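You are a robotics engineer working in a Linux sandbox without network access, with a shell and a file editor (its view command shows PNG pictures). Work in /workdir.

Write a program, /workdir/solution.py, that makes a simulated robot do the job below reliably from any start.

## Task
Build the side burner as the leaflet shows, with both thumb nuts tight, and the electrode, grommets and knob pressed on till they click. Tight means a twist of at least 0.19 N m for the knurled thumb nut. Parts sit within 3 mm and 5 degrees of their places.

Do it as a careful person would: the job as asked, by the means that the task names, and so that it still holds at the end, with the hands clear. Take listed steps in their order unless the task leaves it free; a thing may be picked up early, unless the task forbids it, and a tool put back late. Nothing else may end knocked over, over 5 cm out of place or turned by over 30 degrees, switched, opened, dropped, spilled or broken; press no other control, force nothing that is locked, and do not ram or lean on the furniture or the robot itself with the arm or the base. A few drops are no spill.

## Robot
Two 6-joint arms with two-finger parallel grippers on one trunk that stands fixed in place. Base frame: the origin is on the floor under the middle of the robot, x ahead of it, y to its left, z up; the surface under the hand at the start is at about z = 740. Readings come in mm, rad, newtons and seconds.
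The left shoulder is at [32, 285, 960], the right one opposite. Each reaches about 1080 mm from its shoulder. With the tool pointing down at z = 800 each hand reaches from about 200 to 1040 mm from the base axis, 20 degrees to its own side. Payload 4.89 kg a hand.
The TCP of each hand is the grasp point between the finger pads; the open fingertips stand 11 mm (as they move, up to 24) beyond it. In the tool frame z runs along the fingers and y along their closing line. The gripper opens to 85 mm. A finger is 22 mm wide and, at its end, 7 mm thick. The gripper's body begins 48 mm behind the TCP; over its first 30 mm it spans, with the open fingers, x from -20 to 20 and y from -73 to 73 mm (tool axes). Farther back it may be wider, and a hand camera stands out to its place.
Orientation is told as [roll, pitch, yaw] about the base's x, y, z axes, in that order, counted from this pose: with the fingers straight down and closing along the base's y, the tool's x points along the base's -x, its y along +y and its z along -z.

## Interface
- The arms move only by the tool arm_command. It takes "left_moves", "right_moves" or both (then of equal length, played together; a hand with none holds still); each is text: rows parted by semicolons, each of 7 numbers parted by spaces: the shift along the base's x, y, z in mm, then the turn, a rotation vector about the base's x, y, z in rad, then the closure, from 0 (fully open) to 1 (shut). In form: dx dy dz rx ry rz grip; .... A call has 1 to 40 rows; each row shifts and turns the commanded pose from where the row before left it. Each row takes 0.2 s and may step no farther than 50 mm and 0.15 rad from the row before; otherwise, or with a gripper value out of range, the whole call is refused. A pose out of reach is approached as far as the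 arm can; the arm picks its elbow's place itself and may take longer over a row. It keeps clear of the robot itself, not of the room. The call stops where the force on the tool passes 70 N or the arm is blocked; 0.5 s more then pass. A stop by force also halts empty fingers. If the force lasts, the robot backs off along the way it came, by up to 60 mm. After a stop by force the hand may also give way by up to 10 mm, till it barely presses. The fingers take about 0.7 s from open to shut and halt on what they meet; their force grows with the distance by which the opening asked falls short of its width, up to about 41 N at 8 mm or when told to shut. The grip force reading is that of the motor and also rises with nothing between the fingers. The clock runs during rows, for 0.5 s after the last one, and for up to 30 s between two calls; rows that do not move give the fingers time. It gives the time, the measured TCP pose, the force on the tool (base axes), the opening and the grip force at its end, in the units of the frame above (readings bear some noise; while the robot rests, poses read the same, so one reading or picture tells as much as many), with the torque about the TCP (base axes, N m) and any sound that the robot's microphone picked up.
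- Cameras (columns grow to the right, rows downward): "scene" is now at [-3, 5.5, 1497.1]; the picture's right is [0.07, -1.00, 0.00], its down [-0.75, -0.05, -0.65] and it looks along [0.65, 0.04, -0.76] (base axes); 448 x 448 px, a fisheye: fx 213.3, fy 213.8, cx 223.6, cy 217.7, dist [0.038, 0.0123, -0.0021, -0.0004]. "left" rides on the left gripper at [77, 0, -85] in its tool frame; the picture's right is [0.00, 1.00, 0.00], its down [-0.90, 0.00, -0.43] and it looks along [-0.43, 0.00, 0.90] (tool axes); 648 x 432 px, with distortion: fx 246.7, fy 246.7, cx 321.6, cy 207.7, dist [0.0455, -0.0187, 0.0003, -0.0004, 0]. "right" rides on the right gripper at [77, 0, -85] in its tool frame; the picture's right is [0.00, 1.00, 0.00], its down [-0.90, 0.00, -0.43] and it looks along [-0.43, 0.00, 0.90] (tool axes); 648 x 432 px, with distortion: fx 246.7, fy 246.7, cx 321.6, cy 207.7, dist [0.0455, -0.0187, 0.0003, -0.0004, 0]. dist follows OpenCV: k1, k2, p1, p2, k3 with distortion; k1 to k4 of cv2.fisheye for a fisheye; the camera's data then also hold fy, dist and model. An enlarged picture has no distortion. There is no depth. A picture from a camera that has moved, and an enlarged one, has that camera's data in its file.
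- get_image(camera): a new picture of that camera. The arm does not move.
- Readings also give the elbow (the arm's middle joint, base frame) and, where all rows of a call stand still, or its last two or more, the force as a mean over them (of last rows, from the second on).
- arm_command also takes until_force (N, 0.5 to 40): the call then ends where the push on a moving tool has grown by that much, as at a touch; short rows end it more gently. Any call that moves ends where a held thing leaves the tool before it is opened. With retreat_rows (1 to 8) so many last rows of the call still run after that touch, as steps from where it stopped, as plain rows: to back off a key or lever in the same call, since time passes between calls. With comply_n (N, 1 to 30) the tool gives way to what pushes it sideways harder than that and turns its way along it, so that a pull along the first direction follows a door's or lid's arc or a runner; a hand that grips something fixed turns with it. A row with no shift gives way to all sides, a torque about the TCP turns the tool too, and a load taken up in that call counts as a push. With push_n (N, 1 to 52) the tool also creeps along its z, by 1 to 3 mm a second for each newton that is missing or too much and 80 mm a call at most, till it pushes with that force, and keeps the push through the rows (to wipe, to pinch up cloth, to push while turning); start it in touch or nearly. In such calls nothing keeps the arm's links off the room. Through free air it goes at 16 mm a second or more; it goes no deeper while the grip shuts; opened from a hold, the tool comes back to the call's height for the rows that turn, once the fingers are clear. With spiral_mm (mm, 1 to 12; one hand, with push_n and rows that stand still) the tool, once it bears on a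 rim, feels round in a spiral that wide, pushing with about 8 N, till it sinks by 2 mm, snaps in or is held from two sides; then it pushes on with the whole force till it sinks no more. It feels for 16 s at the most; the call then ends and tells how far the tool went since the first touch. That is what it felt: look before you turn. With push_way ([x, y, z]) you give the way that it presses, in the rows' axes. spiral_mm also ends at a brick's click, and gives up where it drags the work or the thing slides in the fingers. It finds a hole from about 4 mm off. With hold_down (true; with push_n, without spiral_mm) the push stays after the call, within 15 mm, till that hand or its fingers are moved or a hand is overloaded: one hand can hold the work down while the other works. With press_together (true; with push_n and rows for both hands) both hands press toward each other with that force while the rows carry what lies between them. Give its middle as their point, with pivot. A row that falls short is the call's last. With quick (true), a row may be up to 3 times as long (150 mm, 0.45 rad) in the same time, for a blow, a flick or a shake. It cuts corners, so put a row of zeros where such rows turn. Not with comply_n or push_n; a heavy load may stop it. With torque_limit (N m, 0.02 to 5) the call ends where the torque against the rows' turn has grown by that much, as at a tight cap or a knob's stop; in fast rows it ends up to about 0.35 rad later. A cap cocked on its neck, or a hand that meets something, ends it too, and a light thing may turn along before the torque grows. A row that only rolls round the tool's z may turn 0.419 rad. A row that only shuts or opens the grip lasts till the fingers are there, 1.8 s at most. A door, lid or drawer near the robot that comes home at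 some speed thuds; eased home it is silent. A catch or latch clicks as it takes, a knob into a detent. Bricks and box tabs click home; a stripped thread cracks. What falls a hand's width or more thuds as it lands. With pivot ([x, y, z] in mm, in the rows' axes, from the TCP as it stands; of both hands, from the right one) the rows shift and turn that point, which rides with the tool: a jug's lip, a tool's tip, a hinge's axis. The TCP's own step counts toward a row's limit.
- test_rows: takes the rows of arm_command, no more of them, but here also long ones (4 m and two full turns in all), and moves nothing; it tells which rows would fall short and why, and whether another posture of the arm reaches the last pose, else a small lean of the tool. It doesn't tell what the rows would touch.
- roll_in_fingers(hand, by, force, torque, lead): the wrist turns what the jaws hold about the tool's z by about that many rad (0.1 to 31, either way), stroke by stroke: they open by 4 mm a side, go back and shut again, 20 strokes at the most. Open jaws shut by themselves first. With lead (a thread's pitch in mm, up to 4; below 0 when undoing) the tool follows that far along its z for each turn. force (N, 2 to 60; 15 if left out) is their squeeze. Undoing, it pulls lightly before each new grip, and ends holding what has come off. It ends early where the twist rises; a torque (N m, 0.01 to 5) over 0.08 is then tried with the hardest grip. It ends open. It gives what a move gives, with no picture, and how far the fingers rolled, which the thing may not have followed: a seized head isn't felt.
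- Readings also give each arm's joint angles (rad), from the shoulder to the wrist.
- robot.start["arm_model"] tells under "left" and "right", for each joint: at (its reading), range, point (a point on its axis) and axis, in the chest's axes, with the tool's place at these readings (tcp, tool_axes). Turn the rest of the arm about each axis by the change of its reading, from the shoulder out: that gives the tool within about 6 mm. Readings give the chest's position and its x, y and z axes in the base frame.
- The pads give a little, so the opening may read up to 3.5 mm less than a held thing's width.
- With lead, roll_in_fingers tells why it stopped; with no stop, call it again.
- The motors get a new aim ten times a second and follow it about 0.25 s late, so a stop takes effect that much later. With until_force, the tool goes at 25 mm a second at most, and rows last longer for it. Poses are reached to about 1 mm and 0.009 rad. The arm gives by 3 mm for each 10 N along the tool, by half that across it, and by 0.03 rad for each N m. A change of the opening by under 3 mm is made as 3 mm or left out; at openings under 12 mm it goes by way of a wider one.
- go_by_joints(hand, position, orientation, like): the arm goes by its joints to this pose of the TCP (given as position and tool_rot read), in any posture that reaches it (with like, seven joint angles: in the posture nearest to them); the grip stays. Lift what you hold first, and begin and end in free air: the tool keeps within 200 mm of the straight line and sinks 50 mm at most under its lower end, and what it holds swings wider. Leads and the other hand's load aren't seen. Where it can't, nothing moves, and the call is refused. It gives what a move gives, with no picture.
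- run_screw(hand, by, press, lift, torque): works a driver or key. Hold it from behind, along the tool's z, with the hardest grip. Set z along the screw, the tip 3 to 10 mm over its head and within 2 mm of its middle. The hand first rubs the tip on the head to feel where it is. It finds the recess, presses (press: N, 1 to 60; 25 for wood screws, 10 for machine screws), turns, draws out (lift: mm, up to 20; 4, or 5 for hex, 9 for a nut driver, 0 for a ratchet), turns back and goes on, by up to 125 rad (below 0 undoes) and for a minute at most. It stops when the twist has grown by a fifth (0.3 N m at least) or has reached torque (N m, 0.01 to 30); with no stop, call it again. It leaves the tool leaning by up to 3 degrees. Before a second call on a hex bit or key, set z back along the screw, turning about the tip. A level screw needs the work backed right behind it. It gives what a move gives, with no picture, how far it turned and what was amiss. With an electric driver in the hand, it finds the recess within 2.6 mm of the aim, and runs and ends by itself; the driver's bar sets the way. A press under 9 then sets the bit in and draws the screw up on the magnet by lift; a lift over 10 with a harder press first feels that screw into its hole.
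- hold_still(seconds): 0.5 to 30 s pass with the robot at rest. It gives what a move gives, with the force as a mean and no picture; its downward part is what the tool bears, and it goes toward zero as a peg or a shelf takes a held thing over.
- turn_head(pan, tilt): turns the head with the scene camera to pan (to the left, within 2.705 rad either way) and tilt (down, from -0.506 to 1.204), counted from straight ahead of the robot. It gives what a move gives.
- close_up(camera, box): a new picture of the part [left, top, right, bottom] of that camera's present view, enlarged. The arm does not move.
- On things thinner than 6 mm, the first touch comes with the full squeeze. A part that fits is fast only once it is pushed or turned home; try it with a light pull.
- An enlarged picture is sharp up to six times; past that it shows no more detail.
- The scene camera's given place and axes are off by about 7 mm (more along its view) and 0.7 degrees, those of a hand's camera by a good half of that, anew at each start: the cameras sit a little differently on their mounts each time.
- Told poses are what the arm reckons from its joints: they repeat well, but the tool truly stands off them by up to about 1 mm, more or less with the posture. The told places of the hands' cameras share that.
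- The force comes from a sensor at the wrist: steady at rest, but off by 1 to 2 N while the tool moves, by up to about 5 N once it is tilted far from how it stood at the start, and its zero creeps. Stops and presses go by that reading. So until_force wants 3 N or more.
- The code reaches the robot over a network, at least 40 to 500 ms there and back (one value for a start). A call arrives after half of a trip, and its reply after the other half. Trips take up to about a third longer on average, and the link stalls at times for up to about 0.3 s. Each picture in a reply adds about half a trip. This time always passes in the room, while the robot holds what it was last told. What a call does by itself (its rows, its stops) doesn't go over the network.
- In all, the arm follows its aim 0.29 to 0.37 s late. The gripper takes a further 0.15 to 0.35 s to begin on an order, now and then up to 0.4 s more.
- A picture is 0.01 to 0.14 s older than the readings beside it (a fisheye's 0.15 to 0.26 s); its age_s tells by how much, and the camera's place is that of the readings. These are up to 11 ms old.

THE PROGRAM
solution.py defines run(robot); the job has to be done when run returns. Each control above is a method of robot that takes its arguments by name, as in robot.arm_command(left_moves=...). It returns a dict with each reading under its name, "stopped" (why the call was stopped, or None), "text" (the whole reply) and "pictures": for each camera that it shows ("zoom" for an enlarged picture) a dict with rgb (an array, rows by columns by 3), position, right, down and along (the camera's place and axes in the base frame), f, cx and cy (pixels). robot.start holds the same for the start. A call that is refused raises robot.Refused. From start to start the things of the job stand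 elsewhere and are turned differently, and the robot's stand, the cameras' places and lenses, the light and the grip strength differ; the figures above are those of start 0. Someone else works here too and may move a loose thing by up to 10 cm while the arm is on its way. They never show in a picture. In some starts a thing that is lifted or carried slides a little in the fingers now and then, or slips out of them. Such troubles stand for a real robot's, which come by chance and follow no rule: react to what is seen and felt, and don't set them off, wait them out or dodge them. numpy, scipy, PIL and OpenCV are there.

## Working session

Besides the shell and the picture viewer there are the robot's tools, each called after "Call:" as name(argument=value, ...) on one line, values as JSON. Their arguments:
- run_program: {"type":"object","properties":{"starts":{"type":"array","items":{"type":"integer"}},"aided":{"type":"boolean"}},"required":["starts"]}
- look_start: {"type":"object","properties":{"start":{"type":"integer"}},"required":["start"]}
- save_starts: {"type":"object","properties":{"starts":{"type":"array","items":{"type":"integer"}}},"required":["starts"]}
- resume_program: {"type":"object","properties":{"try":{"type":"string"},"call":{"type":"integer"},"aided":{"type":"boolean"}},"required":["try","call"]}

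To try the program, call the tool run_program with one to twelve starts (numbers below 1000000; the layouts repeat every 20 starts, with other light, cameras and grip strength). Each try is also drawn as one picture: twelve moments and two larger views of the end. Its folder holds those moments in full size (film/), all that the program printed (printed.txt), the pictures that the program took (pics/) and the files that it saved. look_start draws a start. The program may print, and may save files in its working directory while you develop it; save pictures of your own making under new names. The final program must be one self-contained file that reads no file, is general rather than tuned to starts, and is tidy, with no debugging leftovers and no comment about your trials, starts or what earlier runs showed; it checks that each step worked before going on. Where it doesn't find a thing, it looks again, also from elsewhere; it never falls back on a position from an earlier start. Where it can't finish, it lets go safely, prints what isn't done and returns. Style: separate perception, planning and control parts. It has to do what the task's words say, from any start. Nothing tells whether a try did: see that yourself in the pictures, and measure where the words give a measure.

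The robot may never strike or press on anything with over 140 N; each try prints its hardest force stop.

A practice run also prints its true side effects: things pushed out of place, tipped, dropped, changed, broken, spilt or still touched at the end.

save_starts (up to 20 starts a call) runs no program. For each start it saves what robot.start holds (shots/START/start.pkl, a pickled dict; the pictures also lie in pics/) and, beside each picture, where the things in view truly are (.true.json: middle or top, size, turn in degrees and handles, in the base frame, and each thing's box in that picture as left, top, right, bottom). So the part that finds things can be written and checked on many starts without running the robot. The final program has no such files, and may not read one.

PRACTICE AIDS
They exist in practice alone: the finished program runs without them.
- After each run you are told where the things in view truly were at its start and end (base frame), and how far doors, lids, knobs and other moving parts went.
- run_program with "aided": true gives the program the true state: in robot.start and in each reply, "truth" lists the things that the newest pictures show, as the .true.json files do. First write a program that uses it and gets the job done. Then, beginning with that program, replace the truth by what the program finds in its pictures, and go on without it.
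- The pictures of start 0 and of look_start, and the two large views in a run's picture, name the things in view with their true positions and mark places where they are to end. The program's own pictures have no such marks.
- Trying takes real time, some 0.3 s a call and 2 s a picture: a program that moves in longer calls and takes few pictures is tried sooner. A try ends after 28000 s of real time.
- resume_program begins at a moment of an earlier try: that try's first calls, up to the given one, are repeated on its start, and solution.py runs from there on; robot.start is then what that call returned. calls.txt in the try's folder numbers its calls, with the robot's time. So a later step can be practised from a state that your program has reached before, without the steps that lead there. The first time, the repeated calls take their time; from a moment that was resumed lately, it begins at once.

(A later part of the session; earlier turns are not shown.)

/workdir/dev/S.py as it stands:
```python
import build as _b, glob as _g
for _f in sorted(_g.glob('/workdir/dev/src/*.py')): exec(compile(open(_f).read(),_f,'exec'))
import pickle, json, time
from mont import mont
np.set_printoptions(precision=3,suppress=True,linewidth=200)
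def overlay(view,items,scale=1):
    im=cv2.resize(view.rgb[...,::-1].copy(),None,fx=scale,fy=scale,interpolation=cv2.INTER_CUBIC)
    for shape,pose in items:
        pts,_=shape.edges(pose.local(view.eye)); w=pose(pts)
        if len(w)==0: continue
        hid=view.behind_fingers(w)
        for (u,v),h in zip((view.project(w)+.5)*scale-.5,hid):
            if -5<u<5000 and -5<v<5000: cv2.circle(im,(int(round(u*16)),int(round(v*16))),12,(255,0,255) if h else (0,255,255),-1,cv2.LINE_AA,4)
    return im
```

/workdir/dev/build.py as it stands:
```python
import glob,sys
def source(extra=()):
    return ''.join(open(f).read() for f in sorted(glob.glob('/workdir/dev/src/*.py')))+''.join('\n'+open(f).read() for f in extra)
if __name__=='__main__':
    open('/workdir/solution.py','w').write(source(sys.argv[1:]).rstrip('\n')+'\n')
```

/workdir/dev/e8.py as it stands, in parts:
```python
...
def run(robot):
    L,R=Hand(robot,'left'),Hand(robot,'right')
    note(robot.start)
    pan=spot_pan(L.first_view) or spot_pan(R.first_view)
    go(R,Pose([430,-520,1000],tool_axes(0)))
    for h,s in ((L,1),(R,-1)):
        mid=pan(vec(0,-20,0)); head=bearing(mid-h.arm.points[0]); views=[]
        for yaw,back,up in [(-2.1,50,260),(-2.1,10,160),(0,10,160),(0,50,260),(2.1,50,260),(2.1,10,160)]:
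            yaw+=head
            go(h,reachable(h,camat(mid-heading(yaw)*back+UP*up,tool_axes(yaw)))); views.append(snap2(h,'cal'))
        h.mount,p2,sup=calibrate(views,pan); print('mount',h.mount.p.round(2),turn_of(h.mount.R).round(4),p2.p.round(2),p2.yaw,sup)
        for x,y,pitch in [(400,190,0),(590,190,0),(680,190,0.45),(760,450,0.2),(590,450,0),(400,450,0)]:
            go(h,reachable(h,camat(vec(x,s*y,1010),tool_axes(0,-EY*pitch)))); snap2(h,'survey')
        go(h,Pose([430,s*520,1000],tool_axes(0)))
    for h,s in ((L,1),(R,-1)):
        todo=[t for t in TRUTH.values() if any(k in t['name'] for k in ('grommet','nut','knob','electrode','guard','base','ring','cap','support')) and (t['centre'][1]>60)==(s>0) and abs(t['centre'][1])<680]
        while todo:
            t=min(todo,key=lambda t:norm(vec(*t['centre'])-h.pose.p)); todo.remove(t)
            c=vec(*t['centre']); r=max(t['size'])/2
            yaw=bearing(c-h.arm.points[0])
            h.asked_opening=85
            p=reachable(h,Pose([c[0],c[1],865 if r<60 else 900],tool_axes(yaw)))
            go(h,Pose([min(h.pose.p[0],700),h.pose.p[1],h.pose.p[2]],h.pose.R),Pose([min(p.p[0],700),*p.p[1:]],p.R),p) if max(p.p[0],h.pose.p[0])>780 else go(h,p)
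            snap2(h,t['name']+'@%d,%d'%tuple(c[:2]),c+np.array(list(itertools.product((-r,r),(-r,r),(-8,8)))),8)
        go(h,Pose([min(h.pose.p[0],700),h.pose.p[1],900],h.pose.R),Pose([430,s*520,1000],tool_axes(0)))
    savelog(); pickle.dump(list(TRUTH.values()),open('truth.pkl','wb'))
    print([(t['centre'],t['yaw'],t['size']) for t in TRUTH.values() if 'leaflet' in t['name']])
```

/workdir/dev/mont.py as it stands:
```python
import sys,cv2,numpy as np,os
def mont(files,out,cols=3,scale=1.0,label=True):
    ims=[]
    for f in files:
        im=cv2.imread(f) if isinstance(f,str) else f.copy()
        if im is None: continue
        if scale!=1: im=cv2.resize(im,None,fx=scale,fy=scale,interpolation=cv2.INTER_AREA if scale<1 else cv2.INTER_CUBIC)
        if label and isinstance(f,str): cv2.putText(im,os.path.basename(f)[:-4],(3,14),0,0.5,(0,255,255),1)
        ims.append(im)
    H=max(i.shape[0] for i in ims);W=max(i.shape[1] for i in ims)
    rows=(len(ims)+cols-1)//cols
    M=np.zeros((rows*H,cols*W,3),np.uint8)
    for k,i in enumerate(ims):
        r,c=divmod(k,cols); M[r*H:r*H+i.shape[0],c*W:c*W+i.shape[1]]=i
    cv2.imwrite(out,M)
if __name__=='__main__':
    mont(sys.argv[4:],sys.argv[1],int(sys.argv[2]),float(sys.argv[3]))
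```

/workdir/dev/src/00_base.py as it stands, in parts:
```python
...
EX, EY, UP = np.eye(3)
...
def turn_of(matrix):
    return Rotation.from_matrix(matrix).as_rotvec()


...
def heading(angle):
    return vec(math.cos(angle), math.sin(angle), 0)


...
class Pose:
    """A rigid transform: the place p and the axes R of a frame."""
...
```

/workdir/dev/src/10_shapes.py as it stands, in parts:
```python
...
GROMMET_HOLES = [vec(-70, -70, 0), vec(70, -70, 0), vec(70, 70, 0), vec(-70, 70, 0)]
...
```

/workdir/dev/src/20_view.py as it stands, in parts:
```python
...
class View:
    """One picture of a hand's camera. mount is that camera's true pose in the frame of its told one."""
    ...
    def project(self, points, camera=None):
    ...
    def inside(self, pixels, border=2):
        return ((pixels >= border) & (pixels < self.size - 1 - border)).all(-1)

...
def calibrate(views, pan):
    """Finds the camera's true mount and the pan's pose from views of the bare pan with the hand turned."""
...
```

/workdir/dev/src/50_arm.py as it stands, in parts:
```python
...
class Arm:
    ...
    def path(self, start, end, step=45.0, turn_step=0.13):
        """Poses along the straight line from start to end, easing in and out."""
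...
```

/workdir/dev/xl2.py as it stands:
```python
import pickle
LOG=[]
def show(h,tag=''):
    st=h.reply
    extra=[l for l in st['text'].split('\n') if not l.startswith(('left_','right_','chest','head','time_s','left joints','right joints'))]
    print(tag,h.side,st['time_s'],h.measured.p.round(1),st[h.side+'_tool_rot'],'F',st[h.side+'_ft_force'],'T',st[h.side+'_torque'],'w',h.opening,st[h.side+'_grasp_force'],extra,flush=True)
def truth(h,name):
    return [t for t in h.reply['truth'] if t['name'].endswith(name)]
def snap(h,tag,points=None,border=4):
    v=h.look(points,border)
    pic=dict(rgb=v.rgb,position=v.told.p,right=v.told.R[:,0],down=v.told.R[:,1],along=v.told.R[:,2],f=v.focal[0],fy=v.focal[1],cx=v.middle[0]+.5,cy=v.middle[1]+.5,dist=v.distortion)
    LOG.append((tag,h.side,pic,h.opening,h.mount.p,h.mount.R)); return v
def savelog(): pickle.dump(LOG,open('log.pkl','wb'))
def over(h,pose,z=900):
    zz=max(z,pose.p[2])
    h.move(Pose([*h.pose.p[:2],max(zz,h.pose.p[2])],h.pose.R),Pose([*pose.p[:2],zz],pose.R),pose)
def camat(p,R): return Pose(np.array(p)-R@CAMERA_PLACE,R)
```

```bash
cd /workdir/dev; cat >> S.py <<'EOF'
def load(run):
    log=pickle.load(open(f'/workdir/runs/{run}/log.pkl','rb')); out=[]
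    for tag,side,pic,op,mp,mR in log:
        v=View(pic,op,Pose(mp,mR)); v.tag=tag; v.side=side; v.opening=op; out.append(v)
    return out
def truths(run): return pickle.load(open(f'/workdir/runs/{run}/truth.pkl','rb'))
EOF
cat > t3.py <<'EOF'
from S import *
for k in (4,5,9,11,13,17):
    V=load(f'012_start{k}')
    for side in('left','right'):
        cal=[v for v in V if v.side==side and v.tag=='cal']; sur=[v for v in V if v.side==side and v.tag=='survey']
        pan=next(p for p in map(spot_pan,cal) if p is not None)
        m,p,s=calibrate(cal,pan)
        for v in sur: v.camera=v.told@m
        use=[v for v in sur if v.inside(v.project(p(np.array(GROMMET_HOLES)))).sum()>=3]
        for v in cal+sur: v.camera=v.told
        m2,p2,s2=calibrate(cal+use,p)
        print(k,side,len(use),'|',m.p,turn_of(m.R)*1000,p.p,round(p.yaw,4),'|',m2.p,turn_of(m2.R)*1000,p2.p,round(p2.yaw,4),round(s2,2))
EOF
python t3.py
python - <<'EOF'
import sys; sys.path.insert(0,'/workdir/dev')
from S import *
V=load('012_start13')
ims=[v.rgb[...,::-1] for v in V if v.tag=='survey' and v.side=='right']
cv2.imwrite('/workdir/pics/m.png',np.vstack([np.hstack(ims[i:i+2]) for i in (0,2,4)]))
EOF
```

```text
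4 left 2 | [-9.07   1.792  0.63 ] [-1.365 -6.405 12.206] [748.685  16.346 790.026] -1.5959 | [-8.776  2.071  0.806] [-0.671 -6.712 10.363] [748.597  16.441 789.982] -1.5934 0.49
4 right 2 | [-2.994 -4.181  6.348] [  3.511  -0.064 -10.654] [749.383  18.048 789.859] -1.5821 | [-3.493 -4.746  6.149] [ 1.385 -0.998 -2.414] [749.239  17.77  789.904] -1.5902 0.49
5 left 4 | [ 1.75  -1.784  5.418] [-7.436 -2.068 -4.367] [806.57   42.175 790.044] -1.5006 | [ 1.486 -1.519  4.587] [-7.74  -1.566 -3.653] [806.574  42.237 790.914] -1.5011 0.61
5 right 3 | [-2.548  3.27  -0.574] [ 5.45  -6.542 -0.264] [807.011  41.224 789.988] -1.5073 | [-2.812  3.026 -1.967] [ 3.02  -4.269 -4.27 ] [806.967  41.227 791.159] -1.5028 0.52
9 left 1 | [1.337 0.92  3.888] [ 0.261 -3.057 -5.481] [579.756   7.919 790.01 ] -0.0242 | [0.777 0.957 3.954] [ 0.335 -2.862 -0.695] [579.859   7.885 789.996] -0.029 0.57
9 right 1 | [ 2.658 -1.037 -4.369] [4.605 6.812 3.266] [579.512   6.249 789.969] -0.0251 | [ 2.639 -1.26  -4.482] [3.701 6.333 5.18 ] [579.536   6.204 789.976] -0.027 0.44
11 left 2 | [-0.136 -3.255 -7.671] [  2.503   0.029 -15.065] [710.459  27.097 789.923] -1.5773 | [-0.59  -3.023 -7.568] [ 3.292 -1.658 -6.035] [710.33   26.949 789.871] -1.5872 0.42
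11 right 2 | [-0.089  2.668  0.782] [  8.388   0.575 -11.733] [710.751  28.698 789.922] -1.5704 | [-0.756  1.639 -0.005] [ 5.356 -0.314 -1.421] [710.396  28.323 789.993] -1.5809 0.4
13 left 1 | [-1.479  1.394  3.719] [-0.62   2.785 -8.045] [652.012 -86.402 790.027] -0.0296 | [-1.689  1.426  3.542] [-0.757  1.768 -3.23 ] [652.107 -86.422 790.206] -0.0346 0.59
13 right 3 | [-0.127  5.272 -5.332] [ 2.78  -7.549 -3.021] [652.096 -88.82  790.11 ] -0.0407 | [-0.468  5.298 -5.247] [ 3.02  -5.469 -5.27 ] [652.008 -88.866 789.983] -0.0379 0.53
17 left 1 | [ 0.487  0.307 -3.45 ] [ 4.39   6.5   -1.242] [ 673.096 -107.283  790.095] -1.6001 | [ 1.093 -0.021 -3.596] [ 3.246  5.196 -3.469] [ 673.043 -107.243  790.088] -1.5986 0.54
17 right 3 | [ 1.033 -6.899 -1.749] [-3.333 -1.447  1.88 ] [ 673.201 -105.427  790.146] -1.5985 | [ 1.175 -6.702 -1.817] [-2.736 -0.74  -1.334] [ 673.18  -105.432  790.224] -1.5951 0.5
```

View /workdir/pics/m.png

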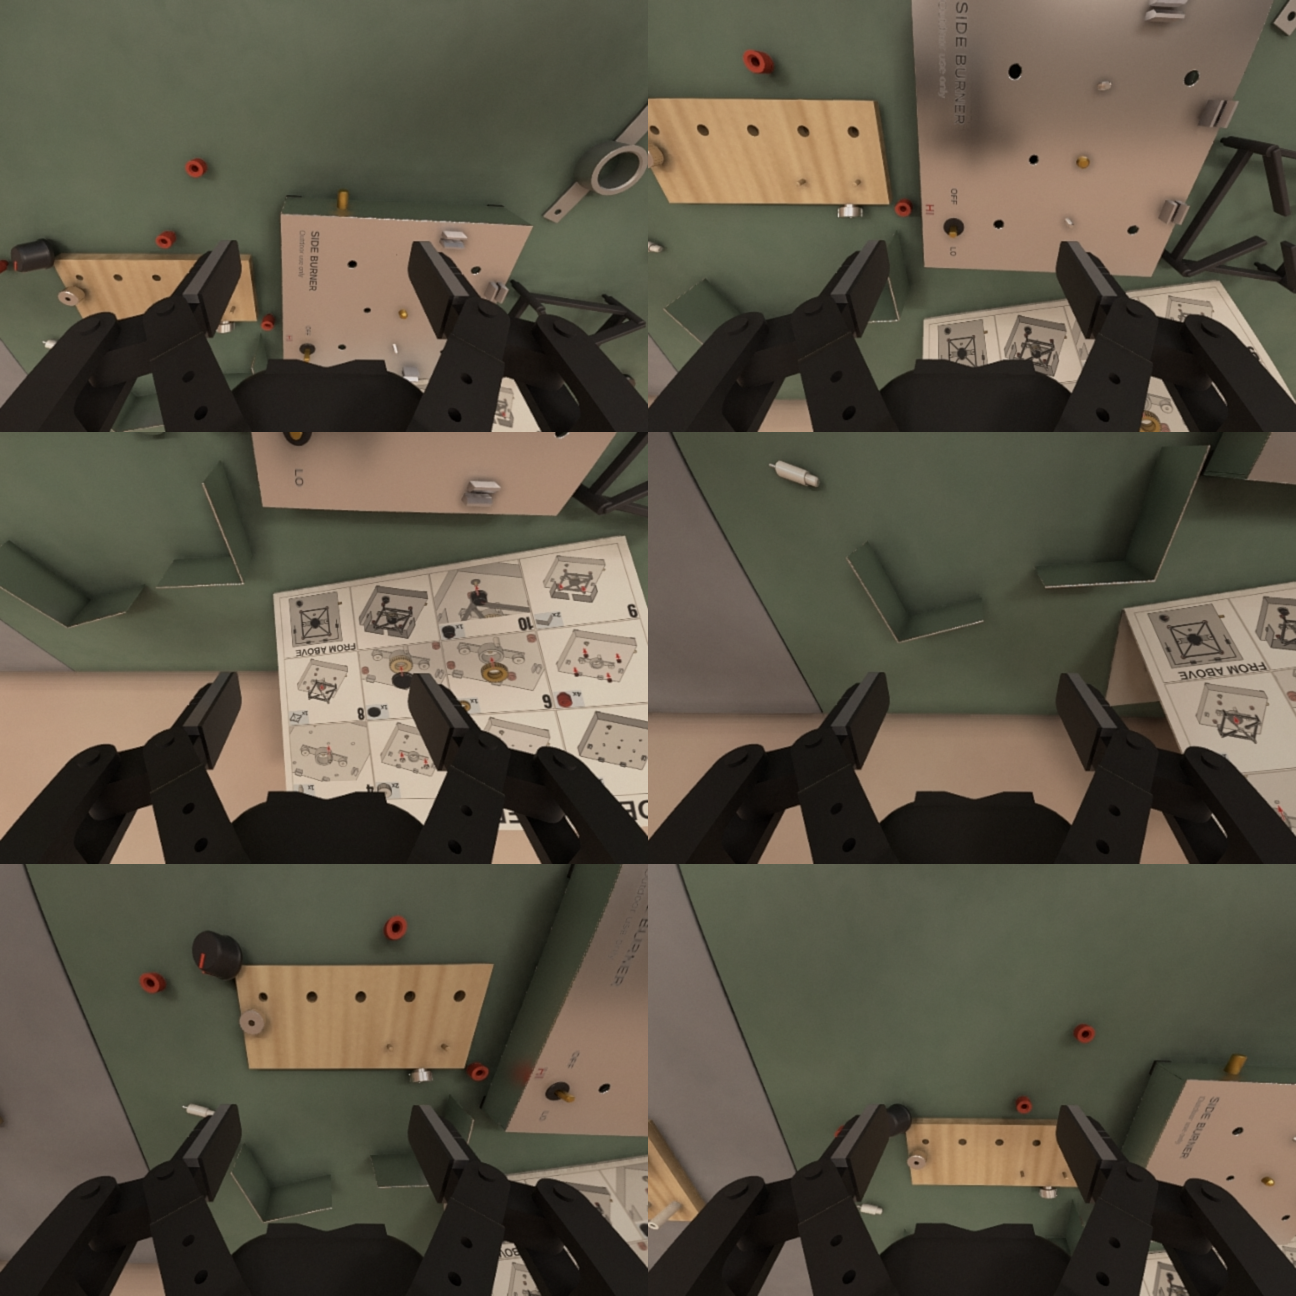

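```bash
cd /workdir/dev; python - <<'EOF'
s=open('e8.py').read()
s=s.replace("for yaw,back,up in [(-2.1,50,260),(-2.1,10,160),(0,10,160),(0,50,260),(2.1,50,260),(2.1,10,160)]:","for yaw,back,side,up in [(-2.1,50,0,260),(-2.1,10,0,160),(0,10,0,160),(0,60,130,240),(0,60,-130,240),(2.1,50,0,260),(2.1,10,0,160)]:")
s=s.replace("mid-heading(yaw)*back+UP*up","mid-heading(yaw)*back+heading(yaw+1.57)*side+UP*up")
open('e8.py','w').write(s)
EOF
python build.py xl2.py e8.py
```

```text
(no output)
```

Call:
run_program(starts=[0,1,2,3,6,7,8,10,12,14,15,16], aided=true)

```text
start 0: the program ran to its end; ended at 146 s after 85 calls; force stops 0; side effects: none; picture: runs/013_start0/film.png
truly, at the start (base frame, mm): side burner pan middle [729.0, 100.0, 773.0], turned 91.0 degrees; burner base middle [671.0, 352.0, 751.0], turned -115.0 degrees; brass flame ring middle [464.0, 248.0, 749.0], turned 9.0 degrees; burner cap middle [509.0, 440.0, 747.0], turned -65.0 degrees; pan support middle [800.0, 562.0, 767.0], turned 111.0 degrees; wind guard middle [815.0, -229.0, 767.0], turned -151.0 degrees; wind guard middle [916.0, -402.0, 767.0], turned -30.0 degrees; red grommet middle [541.0, -43.0, 749.0], turned -69.0 degrees; red grommet middle [830.0, -130.0, 749.0], turned -153.0 degrees; red grommet middle [448.0, -247.0, 749.0], turned 149.0 degrees; red grommet middle [560.0, -283.0, 749.0], turned 176.0 degrees; white electrode middle [781.0, -122.0, 746.0], turned -129.0 degrees; small black knob middle [553.0, -98.0, 753.0], turned 29.0 degrees; knurled thumb nut middle [554.0, 152.0, 747.0], turned -54.0 degrees; knurled thumb nut middle [744.0, -374.0, 747.0], turned -167.0 degrees; small parts board middle [659.0, -211.0, 753.0], turned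 -90.0 degrees
truly, at the end (base frame, mm): side burner pan middle [729.0, 100.0, 773.0], turned 91.0 degrees; burner base middle [671.0, 352.0, 751.0], turned -115.0 degrees; brass flame ring middle [464.0, 248.0, 749.0], turned 9.0 degrees; burner cap middle [509.0, 440.0, 747.0], turned -65.0 degrees; pan support middle [800.0, 562.0, 767.0], turned 111.0 degrees; wind guard middle [815.0, -229.0, 767.0], turned -151.0 degrees; wind guard middle [916.0, -402.0, 767.0], turned -30.0 degrees; red grommet middle [541.0, -43.0, 749.0], turned -69.0 degrees; red grommet middle [830.0, -130.0, 749.0], turned -153.0 degrees; red grommet middle [448.0, -247.0, 749.0], turned 149.0 degrees; red grommet middle [560.0, -283.0, 749.0], turned 176.0 degrees; white electrode middle [781.0, -122.0, 746.0], turned -129.0 degrees; small black knob middle [553.0, -98.0, 753.0], turned 29.0 degrees; knurled thumb nut middle [554.0, 152.0, 747.0], turned -54.0 degrees; knurled thumb nut middle [744.0, -374.0, 747.0], turned -167.0 degrees; gas valve middle [666.0, -778.0, 793.0], turned -90.0 degrees
mount [-2.37 -0.29 -0.24] [-0.0016  0.0045  0.0013] [708.25 107.79 790.08] 1.5882261979474923 0.5584416091500203
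mount [-3.84 -1.36 -7.02] [ 0.0053 -0.0021 -0.0041] [709.24 109.27 789.93] 1.5898307209027176 0.5915415683847364
[([997.0, 90.0, 873.0], -87.0, [420.0, 193.0, 265.0])]

start 1: the program ran to its end; ended at 115 s after 85 calls; force stops 0; side effects: none; picture: runs/013_start1/film.png
truly, at the start (base frame, mm): side burner pan middle [650.0, -52.0, 773.0], turned -96.0 degrees; burner base middle [413.0, 105.0, 751.0], turned -111.0 degrees; brass flame ring middle [421.0, 361.0, 749.0], turned 129.0 degrees; burner cap middle [641.0, 345.0, 747.0], turned -100.0 degrees; pan support middle [646.0, 209.0, 767.0], turned -99.0 degrees; wind guard middle [702.0, -305.0, 767.0], turned -90.0 degrees; wind guard middle [700.0, -435.0, 767.0], turned -90.0 degrees; red grommet middle [602.0, -535.0, 749.0], turned -30.0 degrees; red grommet middle [464.0, -74.0, 749.0], turned -173.0 degrees; red grommet middle [455.0, -480.0, 749.0], turned 161.0 degrees; white electrode middle [626.0, -250.0, 746.0], turned -59.0 degrees; small black knob middle [453.0, -267.0, 753.0], turned -5.0 degrees; knurled thumb nut middle [787.0, -395.0, 747.0], turned 131.0 degrees; knurled thumb nut middle [454.0, -192.0, 747.0], turned -72.0 degrees; small parts board middle [559.0, -361.0, 753.0], turned -90.0 degrees
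truly, at the end (base frame, mm): side burner pan middle [650.0, -52.0, 773.0], turned -96.0 degrees; burner base middle [413.0, 105.0, 751.0], turned -111.0 degrees; brass flame ring middle [421.0, 361.0, 749.0], turned 129.0 degrees; burner cap middle [641.0, 345.0, 747.0], turned -100.0 degrees; pan support middle [646.0, 209.0, 767.0], turned -99.0 degrees; wind guard middle [702.0, -305.0, 767.0], turned -90.0 degrees; wind guard middle [700.0, -435.0, 767.0], turned -90.0 degrees; red grommet middle [365.0, -376.0, 749.0], turned -168.0 degrees; red grommet middle [602.0, -535.0, 749.0], turned -30.0 degrees; red grommet middle [464.0, -74.0, 749.0], turned -173.0 degrees; red grommet middle [455.0, -480.0, 749.0], turned 161.0 degrees; white electrode middle [626.0, -250.0, 746.0], turned -59.0 degrees; small black knob middle [453.0, -267.0, 753.0], turned -5.0 degrees; knurled thumb nut middle [454.0, -192.0, 747.0], turned -72.0 degrees; small parts board middle [559.0, -361.0, 753.0], turned -90.0 degrees; red tape gun middle [523.0, 790.0, 769.0], turned 10.0 degrees
mount [-3.25  0.59 -0.03] [-0.0051  0.0012 -0.0017] [668.82 -62.96 789.8 ] -1.6782805051010048 0.6512971068384357
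mount [ 0.73  1.11 -1.95] [ 0.0074 -0.0029  0.0004] [668.85 -63.89 790.27] -1.678865788282653 0.4971464193139569
[([908.0, -61.0, 873.0], -90.0, [420.0, 193.0, 265.0])]

start 2: the program ran to its end; ended at 121 s after 85 calls; force stops 0; side effects: none; picture: runs/013_start2/film.png
truly, at the start (base frame, mm): side burner pan middle [696.0, 101.0, 773.0], turned -92.0 degrees; burner base middle [495.0, 291.0, 751.0], turned 82.0 degrees; brass flame ring middle [474.0, 152.0, 749.0], turned 27.0 degrees; burner cap middle [417.0, 473.0, 747.0], turned -31.0 degrees; pan support middle [747.0, 391.0, 767.0], turned -109.0 degrees; wind guard middle [762.0, -149.0, 767.0], turned 80.0 degrees; wind guard middle [841.0, -375.0, 767.0], turned -76.0 degrees; red grommet middle [476.0, -132.0, 749.0], turned -108.0 degrees; red grommet middle [473.0, 8.0, 749.0], turned 49.0 degrees; red grommet middle [877.0, -158.0, 749.0], turned -169.0 degrees; red grommet middle [513.0, -79.0, 749.0], turned 99.0 degrees; white electrode middle [866.0, -264.0, 746.0], turned 152.0 degrees; small black knob middle [524.0, -333.0, 753.0], turned -66.0 degrees; knurled thumb nut middle [513.0, 66.0, 747.0], turned -12.0 degrees; knurled thumb nut middle [599.0, -372.0, 747.0], turned -128.0 degrees; small parts board middle [609.0, -211.0, 753.0], turned -90.0 degrees
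truly, at the end (base frame, mm): side burner pan middle [696.0, 101.0, 773.0], turned -92.0 degrees; burner base middle [495.0, 291.0, 751.0], turned 82.0 degrees; brass flame ring middle [474.0, 152.0, 749.0], turned 27.0 degrees; burner cap middle [417.0, 473.0, 747.0], turned -31.0 degrees; pan support middle [747.0, 391.0, 767.0], turned -109.0 degrees; wind guard middle [762.0, -149.0, 767.0], turned 80.0 degrees; wind guard middle [841.0, -375.0, 767.0], turned -76.0 degrees; red grommet middle [476.0, -132.0, 749.0], turned -108.0 degrees; red grommet middle [473.0, 8.0, 749.0], turned 49.0 degrees; red grommet middle [877.0, -158.0, 749.0], turned -169.0 degrees; red grommet middle [513.0, -79.0, 749.0], turned 99.0 degrees; white electrode middle [866.0, -264.0, 746.0], turned 152.0 degrees; small black knob middle [524.0, -333.0, 753.0], turned -66.0 degrees; knurled thumb nut middle [513.0, 66.0, 747.0], turned -12.0 degrees; knurled thumb nut middle [599.0, -372.0, 747.0], turned -128.0 degrees; gas valve middle [616.0, -714.0, 793.0], turned -94.0 degrees
mount [ 0.63 -1.52 -5.74] [ 0.0034 -0.0075 -0.0026] [716.26  92.13 789.92] -1.6044273586064115 0.5692713020519111
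mount [ 1.56 -0.55  0.15] [-0.0015  0.0007  0.0045] [715.51  90.83 789.91] -1.6059411489036755 0.5015338074569237
[([964.0, 92.0, 873.0], -90.0, [420.0, 193.0, 265.0])]

start 3: the program ran to its end; ended at 119 s after 85 calls; force stops 0; side effects: none; picture: runs/013_start3/film.png
truly, at the start (base frame, mm): side burner pan middle [656.0, 95.0, 773.0], turned -104.0 degrees; burner base middle [616.0, 382.0, 751.0], turned -81.0 degrees; brass flame ring middle [507.0, 394.0, 749.0], turned 49.0 degrees; burner cap middle [529.0, 533.0, 747.0], turned 77.0 degrees; pan support middle [815.0, 457.0, 767.0], turned -67.0 degrees; wind guard middle [791.0, -147.0, 767.0], turned -87.0 degrees; wind guard middle [910.0, -337.0, 767.0], turned -33.0 degrees; red grommet middle [542.0, -384.0, 749.0], turned 38.0 degrees; red grommet middle [589.0, -400.0, 749.0], turned -138.0 degrees; red grommet middle [758.0, -298.0, 749.0], turned -170.0 degrees; red grommet middle [714.0, -399.0, 749.0], turned 112.0 degrees; white electrode middle [749.0, -248.0, 746.0], turned 117.0 degrees; small black knob middle [564.0, -265.0, 753.0], turned -46.0 degrees; knurled thumb nut middle [924.0, -159.0, 747.0], turned -3.0 degrees; knurled thumb nut middle [798.0, -319.0, 747.0], turned 171.0 degrees; small parts board middle [659.0, -211.0, 753.0], turned -90.0 degrees
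truly, at the end (base frame, mm): side burner pan middle [656.0, 95.0, 773.0], turned -104.0 degrees; burner base middle [616.0, 382.0, 751.0], turned -81.0 degrees; brass flame ring middle [507.0, 394.0, 749.0], turned 49.0 degrees; burner cap middle [529.0, 533.0, 747.0], turned 77.0 degrees; pan support middle [815.0, 457.0, 767.0], turned -67.0 degrees; wind guard middle [791.0, -147.0, 767.0], turned -87.0 degrees; wind guard middle [910.0, -337.0, 767.0], turned -33.0 degrees; red grommet middle [542.0, -384.0, 749.0], turned 38.0 degrees; red grommet middle [589.0, -400.0, 749.0], turned -138.0 degrees; red grommet middle [714.0, -399.0, 749.0], turned 112.0 degrees; small black knob middle [564.0, -265.0, 753.0], turned -46.0 degrees; knurled thumb nut middle [924.0, -159.0, 747.0], turned -3.0 degrees; knurled thumb nut middle [798.0, -319.0, 747.0], turned 171.0 degrees; gas valve middle [666.0, -778.0, 793.0], turned -90.0 degrees
mount [ 1.21 -0.63  4.12] [-0.0021 -0.005  -0.0004] [673.57  82.21 789.83] -1.8104256639353118 0.5738988434054015
mount [ 1.73  3.05 -3.  ] [-0.0051 -0.0013 -0.0029] [672.6   81.45 790.17] -1.8081938137893443 0.577230999431537
[([998.0, 92.0, 873.0], -87.0, [420.0, 193.0, 265.0])]

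start 6: the program ran to its end; ended at 125 s after 85 calls; force stops 0; side effects: none; picture: runs/013_start6/film.png
truly, at the start (base frame, mm): side burner pan middle [645.0, -51.0, 773.0], turned 86.0 degrees; burner base middle [410.0, 161.0, 751.0], turned 7.0 degrees; brass flame ring middle [571.0, 337.0, 749.0], turned 100.0 degrees; burner cap middle [636.0, 450.0, 747.0], turned -85.0 degrees; pan support middle [681.0, 209.0, 767.0], turned -90.0 degrees; wind guard middle [731.0, -286.0, 767.0], turned -10.0 degrees; wind guard middle [717.0, -418.0, 767.0], turned -85.0 degrees; red grommet middle [635.0, -417.0, 749.0], turned 164.0 degrees; red grommet middle [691.0, -535.0, 749.0], turned -113.0 degrees; red grommet middle [832.0, -463.0, 749.0], turned -130.0 degrees; red grommet middle [469.0, -118.0, 749.0], turned -51.0 degrees; white electrode middle [378.0, -335.0, 746.0], turned -97.0 degrees; small black knob middle [436.0, -353.0, 753.0], turned -140.0 degrees; knurled thumb nut middle [443.0, -410.0, 747.0], turned -3.0 degrees; knurled thumb nut middle [444.0, -186.0, 747.0], turned -167.0 degrees; small parts board middle [559.0, -361.0, 753.0], turned -90.0 degrees
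truly, at the end (base frame, mm): side burner pan middle [645.0, -51.0, 773.0], turned 86.0 degrees; burner base middle [410.0, 161.0, 751.0], turned 7.0 degrees; brass flame ring middle [571.0, 337.0, 749.0], turned 100.0 degrees; burner cap middle [636.0, 450.0, 747.0], turned -85.0 degrees; pan support middle [681.0, 209.0, 767.0], turned -90.0 degrees; wind guard middle [731.0, -286.0, 767.0], turned -10.0 degrees; wind guard middle [717.0, -418.0, 767.0], turned -85.0 degrees; red grommet middle [635.0, -417.0, 749.0], turned 164.0 degrees; red grommet middle [691.0, -535.0, 749.0], turned -113.0 degrees; red grommet middle [832.0, -463.0, 749.0], turned -130.0 degrees; red grommet middle [469.0, -118.0, 749.0], turned -51.0 degrees; white electrode middle [378.0, -335.0, 746.0], turned -97.0 degrees; small black knob middle [436.0, -353.0, 753.0], turned -140.0 degrees; knurled thumb nut middle [443.0, -410.0, 747.0], turned -3.0 degrees; knurled thumb nut middle [444.0, -186.0, 747.0], turned -167.0 degrees; small parts board middle [559.0, -361.0, 753.0], turned -90.0 degrees
mount [ 3.28  1.71 -4.91] [-0.0007  0.0003 -0.001 ] [624.9  -40.96 790.08] 1.4974283214697857 0.3768925850583525
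mount [ 2.03 -0.46 -8.14] [0.0072 0.0018 0.0026] [626.54 -39.7  789.77] 1.5011974776712291 0.5764695955634257
[([912.0, -98.0, 873.0], -91.0, [420.0, 193.0, 265.0])]

start 7: the program ran to its end; ended at 120 s after 85 calls; force stops 0; side effects: none; picture: runs/013_start7/film.png
truly, at the start (base frame, mm): side burner pan middle [636.0, 61.0, 773.0], turned -93.0 degrees; burner base middle [388.0, 283.0, 751.0], turned -20.0 degrees; brass flame ring middle [550.0, 334.0, 749.0], turned -12.0 degrees; burner cap middle [567.0, 458.0, 747.0], turned 172.0 degrees; pan support middle [687.0, 312.0, 767.0], turned 10.0 degrees; wind guard middle [701.0, -174.0, 767.0], turned -88.0 degrees; wind guard middle [700.0, -355.0, 767.0], turned -90.0 degrees; red grommet middle [369.0, -215.0, 749.0], turned 105.0 degrees; red grommet middle [412.0, -262.0, 749.0], turned 12.0 degrees; red grommet middle [405.0, -408.0, 749.0], turned -70.0 degrees; red grommet middle [369.0, -286.0, 749.0], turned -57.0 degrees; white electrode middle [559.0, -444.0, 746.0], turned 158.0 degrees; small black knob middle [794.0, -343.0, 753.0], turned 111.0 degrees; knurled thumb nut middle [786.0, -229.0, 747.0], turned 77.0 degrees; knurled thumb nut middle [479.0, -168.0, 747.0], turned -119.0 degrees; small parts board middle [559.0, -261.0, 753.0], turned -90.0 degrees
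truly, at the end (base frame, mm): side burner pan middle [636.0, 61.0, 773.0], turned -93.0 degrees; burner base middle [388.0, 283.0, 751.0], turned -20.0 degrees; brass flame ring middle [550.0, 334.0, 749.0], turned -12.0 degrees; burner cap middle [567.0, 458.0, 747.0], turned 172.0 degrees; pan support middle [687.0, 312.0, 767.0], turned 10.0 degrees; wind guard middle [701.0, -174.0, 767.0], turned -88.0 degrees; wind guard middle [700.0, -355.0, 767.0], turned -90.0 degrees; red grommet middle [369.0, -215.0, 749.0], turned 105.0 degrees; red grommet middle [412.0, -262.0, 749.0], turned 12.0 degrees; red grommet middle [405.0, -408.0, 749.0], turned -70.0 degrees; red grommet middle [369.0, -286.0, 749.0], turned -57.0 degrees; white electrode middle [559.0, -444.0, 746.0], turned 158.0 degrees; small black knob middle [794.0, -343.0, 753.0], turned 111.0 degrees; knurled thumb nut middle [479.0, -168.0, 747.0], turned -119.0 degrees; gas valve middle [566.0, -764.0, 793.0], turned -94.0 degrees; small parts board middle [559.0, -261.0, 753.0], turned -90.0 degrees
mount [ 3.11 -2.   -3.55] [-0.0019 -0.0038 -0.0024] [653.95  50.58 789.97] -1.6176812003011336 0.6559674113242814
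mount [2.78 2.09 2.52] [ 0.0002  0.0034 -0.0042] [655.54  51.59 790.12] -1.6183894905394578 0.5894262151382494
[([921.0, 36.0, 873.0], -90.0, [420.0, 193.0, 265.0])]

start 8: the program ran to its end; ended at 120 s after 85 calls; force stops 0; side effects: none; picture: runs/013_start8/film.png
truly, at the start (base frame, mm): side burner pan middle [696.0, 98.0, 773.0], turned -90.0 degrees; burner base middle [476.0, 146.0, 751.0], turned -114.0 degrees; brass flame ring middle [517.0, 534.0, 749.0], turned -109.0 degrees; burner cap middle [588.0, 387.0, 747.0], turned -14.0 degrees; pan support middle [739.0, 380.0, 767.0], turned -104.0 degrees; wind guard middle [762.0, -142.0, 767.0], turned -93.0 degrees; wind guard middle [944.0, -335.0, 767.0], turned -3.0 degrees; red grommet middle [700.0, -323.0, 749.0], turned 75.0 degrees; red grommet middle [535.0, -40.0, 749.0], turned -26.0 degrees; red grommet middle [847.0, -325.0, 749.0], turned -149.0 degrees; red grommet middle [523.0, -305.0, 749.0], turned -63.0 degrees; white electrode middle [797.0, -219.0, 746.0], turned 180.0 degrees; small black knob middle [515.0, -214.0, 753.0], turned 157.0 degrees; knurled thumb nut middle [560.0, -358.0, 747.0], turned 2.0 degrees; knurled thumb nut middle [737.0, -256.0, 747.0], turned 130.0 degrees; small parts board middle [609.0, -211.0, 753.0], turned -90.0 degrees
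truly, at the end (base frame, mm): side burner pan middle [696.0, 98.0, 773.0], turned -90.0 degrees; burner base middle [476.0, 146.0, 751.0], turned -114.0 degrees; brass flame ring middle [517.0, 534.0, 749.0], turned -109.0 degrees; burner cap middle [588.0, 387.0, 747.0], turned -14.0 degrees; pan support middle [739.0, 380.0, 767.0], turned -104.0 degrees; wind guard middle [762.0, -142.0, 767.0], turned -93.0 degrees; wind guard middle [944.0, -335.0, 767.0], turned -3.0 degrees; red grommet middle [535.0, -40.0, 749.0], turned -26.0 degrees; red grommet middle [847.0, -325.0, 749.0], turned -149.0 degrees; red grommet middle [523.0, -305.0, 749.0], turned -63.0 degrees; small black knob middle [515.0, -214.0, 753.0], turned 157.0 degrees; knurled thumb nut middle [560.0, -358.0, 747.0], turned 2.0 degrees; gas valve middle [616.0, -714.0, 793.0], turned -94.0 degrees; gas valve middle [616.0, -778.0, 793.0], turned -90.0 degrees; valve board middle [654.0, -778.0, 753.0], turned -90.0 degrees; gas valve middle [616.0, -842.0, 793.0], turned -86.0 degrees
mount [-0.45 -1.73  3.57] [ 0.0034 -0.0018 -0.0014] [716.94  88.8  790.1 ] -1.5704995797472838 0.45035114001730664
mount [-2.31  1.96  0.72] [ 0.0011  0.0013 -0.0013] [715.66  87.78 789.69] -1.5701046140264108 0.5081362127388288
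[([950.0, 86.0, 873.0], -89.0, [420.0, 193.0, 265.0])]

start 10: the program ran to its end; ended at 135 s after 85 calls; force stops 0; side effects: none; picture: runs/013_start10/film.png
truly, at the start (base frame, mm): side burner pan middle [780.0, 42.0, 773.0], turned -89.0 degrees; burner base middle [522.0, 263.0, 751.0], turned 54.0 degrees; brass flame ring middle [536.0, 419.0, 749.0], turned 123.0 degrees; burner cap middle [745.0, 455.0, 747.0], turned 45.0 degrees; pan support middle [909.0, 389.0, 767.0], turned -95.0 degrees; wind guard middle [834.0, -181.0, 767.0], turned -87.0 degrees; wind guard middle [979.0, -394.0, 767.0], turned -56.0 degrees; red grommet middle [643.0, -200.0, 749.0], turned -78.0 degrees; red grommet middle [521.0, -71.0, 749.0], turned -78.0 degrees; red grommet middle [591.0, -147.0, 749.0], turned -126.0 degrees; red grommet middle [574.0, -353.0, 749.0], turned -37.0 degrees; white electrode middle [545.0, -262.0, 746.0], turned 86.0 degrees; small black knob middle [584.0, -76.0, 753.0], turned -163.0 degrees; knurled thumb nut middle [929.0, -170.0, 747.0], turned 178.0 degrees; knurled thumb nut middle [593.0, -250.0, 747.0], turned -118.0 degrees; small parts board middle [709.0, -261.0, 753.0], turned -90.0 degrees
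truly, at the end (base frame, mm): side burner pan middle [780.0, 42.0, 773.0], turned -89.0 degrees; burner base middle [522.0, 263.0, 751.0], turned 54.0 degrees; brass flame ring middle [536.0, 419.0, 749.0], turned 123.0 degrees; burner cap middle [745.0, 455.0, 747.0], turned 45.0 degrees; pan support middle [909.0, 389.0, 767.0], turned -95.0 degrees; wind guard middle [834.0, -181.0, 767.0], turned -87.0 degrees; wind guard middle [979.0, -394.0, 767.0], turned -56.0 degrees; red grommet middle [643.0, -200.0, 749.0], turned -78.0 degrees; red grommet middle [521.0, -71.0, 749.0], turned -78.0 degrees; red grommet middle [591.0, -147.0, 749.0], turned -126.0 degrees; red grommet middle [574.0, -353.0, 749.0], turned -37.0 degrees; white electrode middle [545.0, -262.0, 746.0], turned 86.0 degrees; small black knob middle [584.0, -76.0, 753.0], turned -163.0 degrees; knurled thumb nut middle [593.0, -250.0, 747.0], turned -118.0 degrees
mount [ 2.08  3.23 10.91] [0.0088 0.     0.0001] [801.82  33.07 789.96] -1.5562638621092666 0.5804838806741014
mount [ 1.51 -3.13  0.42] [ 0.0017 -0.0029  0.0017] [799.8   33.64 790.22] -1.555064315455567 0.5137966891716585
[([1066.0, 42.0, 873.0], -90.0, [420.0, 193.0, 265.0])]

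start 12: the program ran to its end; ended at 142 s after 85 calls; force stops 0; side effects: none; picture: runs/013_start12/film.png
truly, at the start (base frame, mm): side burner pan middle [727.0, 42.0, 773.0], turned -91.0 degrees; burner base middle [569.0, 339.0, 751.0], turned 174.0 degrees; brass flame ring middle [629.0, 477.0, 749.0], turned -120.0 degrees; burner cap middle [790.0, 467.0, 747.0], turned 34.0 degrees; pan support middle [751.0, 308.0, 767.0], turned -102.0 degrees; wind guard middle [814.0, -176.0, 767.0], turned -80.0 degrees; wind guard middle [1009.0, -329.0, 767.0], turned 0.0 degrees; red grommet middle [520.0, 52.0, 749.0], turned -95.0 degrees; red grommet middle [780.0, -274.0, 749.0], turned -168.0 degrees; red grommet middle [565.0, 126.0, 749.0], turned 98.0 degrees; red grommet middle [500.0, -316.0, 749.0], turned -175.0 degrees; white electrode middle [545.0, -53.0, 746.0], turned -155.0 degrees; small black knob middle [778.0, -415.0, 753.0], turned -71.0 degrees; knurled thumb nut middle [653.0, -407.0, 747.0], turned -135.0 degrees; knurled thumb nut middle [561.0, -227.0, 747.0], turned 35.0 degrees; small parts board middle [659.0, -261.0, 753.0], turned -90.0 degrees
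truly, at the end (base frame, mm): side burner pan middle [727.0, 42.0, 773.0], turned -91.0 degrees; burner base middle [569.0, 339.0, 751.0], turned 174.0 degrees; brass flame ring middle [629.0, 477.0, 749.0], turned -120.0 degrees; burner cap middle [790.0, 467.0, 747.0], turned 34.0 degrees; pan support middle [751.0, 308.0, 767.0], turned -102.0 degrees; wind guard middle [814.0, -176.0, 767.0], turned -80.0 degrees; wind guard middle [1009.0, -329.0, 767.0], turned 0.0 degrees; red grommet middle [520.0, 52.0, 749.0], turned -95.0 degrees; red grommet middle [565.0, 126.0, 749.0], turned 98.0 degrees; red grommet middle [500.0, -316.0, 749.0], turned -175.0 degrees; white electrode middle [545.0, -53.0, 746.0], turned -155.0 degrees; small black knob middle [778.0, -415.0, 753.0], turned -71.0 degrees; knurled thumb nut middle [653.0, -407.0, 747.0], turned -135.0 degrees; knurled thumb nut middle [561.0, -227.0, 747.0], turned 35.0 degrees; gas valve middle [666.0, -764.0, 793.0], turned -94.0 degrees; small parts board middle [659.0, -261.0, 753.0], turned -90.0 degrees
mount [-2.52 -2.81 -7.02] [ 0.      0.0062 -0.0029] [744.92  31.99 789.98] -1.5923695338270059 0.532806595510223
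mount [2.   4.7  1.12] [ 0.0087 -0.005   0.0022] [746.63  31.99 789.47] -1.5901860649557245 0.5927663128679324
[([1000.0, 63.0, 873.0], -87.0, [420.0, 193.0, 265.0])]

start 14: the program ran to its end; ended at 115 s after 85 calls; force stops 0; side effects: none; picture: runs/013_start14/film.png
truly, at the start (base frame, mm): side burner pan middle [708.0, 45.0, 773.0], turned 87.0 degrees; burner base middle [484.0, 186.0, 751.0], turned -86.0 degrees; brass flame ring middle [488.0, 368.0, 749.0], turned 24.0 degrees; burner cap middle [703.0, 547.0, 747.0], turned 26.0 degrees; pan support middle [743.0, 304.0, 767.0], turned -98.0 degrees; wind guard middle [868.0, -301.0, 767.0], turned 2.0 degrees; wind guard middle [647.0, -480.0, 767.0], turned -99.0 degrees; red grommet middle [757.0, -344.0, 749.0], turned 16.0 degrees; red grommet middle [495.0, -222.0, 749.0], turned 150.0 degrees; red grommet middle [755.0, -458.0, 749.0], turned 117.0 degrees; red grommet middle [793.0, -158.0, 749.0], turned 66.0 degrees; white electrode middle [506.0, -357.0, 746.0], turned -119.0 degrees; small black knob middle [648.0, -167.0, 767.0], turned -34.0 degrees; knurled thumb nut middle [859.0, -206.0, 747.0], turned -55.0 degrees; knurled thumb nut middle [576.0, -196.0, 747.0], turned 33.0 degrees; small parts board middle [659.0, -261.0, 753.0], turned -90.0 degrees
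truly, at the end (base frame, mm): side burner pan middle [708.0, 45.0, 773.0], turned 87.0 degrees; burner base middle [484.0, 186.0, 751.0], turned -86.0 degrees; brass flame ring middle [488.0, 368.0, 749.0], turned 24.0 degrees; burner cap middle [703.0, 547.0, 747.0], turned 26.0 degrees; pan support middle [743.0, 304.0, 767.0], turned -98.0 degrees; wind guard middle [868.0, -301.0, 767.0], turned 2.0 degrees; wind guard middle [647.0, -480.0, 767.0], turned -99.0 degrees; red grommet middle [757.0, -344.0, 749.0], turned 16.0 degrees; red grommet middle [495.0, -222.0, 749.0], turned 150.0 degrees; red grommet middle [755.0, -458.0, 749.0], turned 117.0 degrees; red grommet middle [793.0, -158.0, 749.0], turned 66.0 degrees; white electrode middle [506.0, -357.0, 746.0], turned -119.0 degrees; small black knob middle [648.0, -167.0, 767.0], turned -34.0 degrees; knurled thumb nut middle [576.0, -196.0, 747.0], turned 33.0 degrees; gas valve middle [666.0, -764.0, 793.0], turned -94.0 degrees; small parts board middle [659.0, -261.0, 753.0], turned -90.0 degrees
mount [-0.49  2.72 -3.68] [-0.0014 -0.0022 -0.0004] [688.    54.03 790.39] 1.5218290089617932 0.6235920498547982
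mount [-1.   -3.49  3.86] [0.0029 0.0044 0.0017] [687.2   57.3  789.81] 1.5241065234428657 0.5726093842072761
[([1009.0, -18.0, 873.0], -93.0, [420.0, 193.0, 265.0])]

start 15: the program ran to its end; ended at 122 s after 85 calls; force stops 0; side effects: none; picture: runs/013_start15/film.png
truly, at the start (base frame, mm): side burner pan middle [727.0, -18.0, 773.0], turned 95.0 degrees; burner base middle [646.0, 195.0, 751.0], turned 11.0 degrees; brass flame ring middle [623.0, 345.0, 749.0], turned -33.0 degrees; burner cap middle [742.0, 397.0, 747.0], turned 176.0 degrees; pan support middle [861.0, 268.0, 767.0], turned -3.0 degrees; wind guard middle [818.0, -275.0, 767.0], turned -97.0 degrees; wind guard middle [889.0, -441.0, 767.0], turned -55.0 degrees; red grommet middle [489.0, -116.0, 749.0], turned -149.0 degrees; red grommet middle [511.0, -167.0, 749.0], turned -12.0 degrees; red grommet middle [773.0, -370.0, 749.0], turned 68.0 degrees; red grommet middle [560.0, -375.0, 749.0], turned 59.0 degrees; white electrode middle [769.0, -474.0, 746.0], turned 53.0 degrees; small black knob middle [642.0, -392.0, 767.0], turned 78.0 degrees; knurled thumb nut middle [691.0, -463.0, 761.0], turned -24.0 degrees; knurled thumb nut middle [541.0, -236.0, 747.0], turned -70.0 degrees; small parts board middle [668.0, -349.0, 753.0], turned -89.0 degrees
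truly, at the end (base frame, mm): side burner pan middle [727.0, -18.0, 773.0], turned 95.0 degrees; burner base middle [646.0, 195.0, 751.0], turned 11.0 degrees; brass flame ring middle [623.0, 345.0, 749.0], turned -33.0 degrees; burner cap middle [742.0, 397.0, 747.0], turned 176.0 degrees; pan support middle [861.0, 268.0, 767.0], turned -3.0 degrees; wind guard middle [818.0, -275.0, 767.0], turned -97.0 degrees; wind guard middle [889.0, -441.0, 767.0], turned -55.0 degrees; red grommet middle [489.0, -116.0, 749.0], turned -149.0 degrees; red grommet middle [511.0, -167.0, 749.0], turned -12.0 degrees; red grommet middle [773.0, -370.0, 749.0], turned 68.0 degrees; red grommet middle [560.0, -375.0, 749.0], turned 59.0 degrees; white electrode middle [769.0, -474.0, 746.0], turned 53.0 degrees; small black knob middle [642.0, -392.0, 767.0], turned 78.0 degrees; knurled thumb nut middle [691.0, -463.0, 761.0], turned -24.0 degrees; knurled thumb nut middle [541.0, -236.0, 747.0], turned -70.0 degrees; small parts board middle [668.0, -349.0, 753.0], turned -89.0 degrees
mount [ 2.43 -2.82  0.79] [0.0056 0.0054 0.0001] [705.67 -10.17 790.25] 1.6623378358199261 0.5511362138890842
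mount [-2.91 -2.51 12.61] [-0.001   0.0057 -0.0101] [705.34 -10.3  790.04] 1.6694488848813263 0.39504229281797876
[([1002.0, -100.0, 873.0], -93.0, [420.0, 193.0, 265.0])]

start 16: the program ran to its end; ended at 147 s after 85 calls; force stops 0; side effects: none; picture: runs/013_start16/film.png
truly, at the start (base frame, mm): side burner pan middle [653.0, 100.0, 773.0], turned 174.0 degrees; burner base middle [554.0, 355.0, 751.0], turned -111.0 degrees; brass flame ring middle [412.0, 332.0, 749.0], turned -150.0 degrees; burner cap middle [647.0, 558.0, 747.0], turned 93.0 degrees; pan support middle [755.0, 388.0, 767.0], turned -97.0 degrees; wind guard middle [892.0, -200.0, 767.0], turned 85.0 degrees; wind guard middle [829.0, -342.0, 767.0], turned 5.0 degrees; red grommet middle [788.0, -84.0, 749.0], turned 65.0 degrees; red grommet middle [716.0, -390.0, 749.0], turned -41.0 degrees; red grommet middle [454.0, -200.0, 749.0], turned -46.0 degrees; red grommet middle [495.0, -249.0, 749.0], turned -97.0 degrees; white electrode middle [459.0, 4.0, 746.0], turned 11.0 degrees; small black knob middle [562.0, -394.0, 753.0], turned -150.0 degrees; knurled thumb nut middle [520.0, -159.0, 747.0], turned -81.0 degrees; knurled thumb nut middle [687.0, -252.0, 747.0], turned -92.0 degrees; small parts board middle [609.0, -211.0, 753.0], turned -90.0 degrees
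truly, at the end (base frame, mm): side burner pan middle [653.0, 100.0, 773.0], turned 174.0 degrees; burner base middle [554.0, 355.0, 751.0], turned -111.0 degrees; brass flame ring middle [412.0, 332.0, 749.0], turned -150.0 degrees; burner cap middle [647.0, 558.0, 747.0], turned 93.0 degrees; pan support middle [755.0, 388.0, 767.0], turned -97.0 degrees; wind guard middle [892.0, -200.0, 767.0], turned 85.0 degrees; wind guard middle [829.0, -342.0, 767.0], turned 5.0 degrees; red grommet middle [788.0, -84.0, 749.0], turned 65.0 degrees; red grommet middle [716.0, -390.0, 749.0], turned -41.0 degrees; red grommet middle [454.0, -200.0, 749.0], turned -46.0 degrees; red grommet middle [495.0, -249.0, 749.0], turned -97.0 degrees; white electrode middle [459.0, 4.0, 746.0], turned 11.0 degrees; small black knob middle [562.0, -394.0, 753.0], turned -150.0 degrees; knurled thumb nut middle [520.0, -159.0, 747.0], turned -81.0 degrees; knurled thumb nut middle [687.0, -252.0, 747.0], turned -92.0 degrees; gas valve middle [616.0, -714.0, 793.0], turned -94.0 degrees
mount [-0.43  3.89 -3.96] [0.0113 0.0071 0.0052] [643.06  80.9  790.07] 3.0435974191007946 0.5403084977097595
mount [-0.11 -1.56  4.67] [0.0058 0.0062 0.0031] [640.66  81.74 790.42] 3.0418174529583633 0.5382920790540956
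[([964.0, 132.0, 873.0], -89.0, [420.0, 193.0, 265.0])]
```

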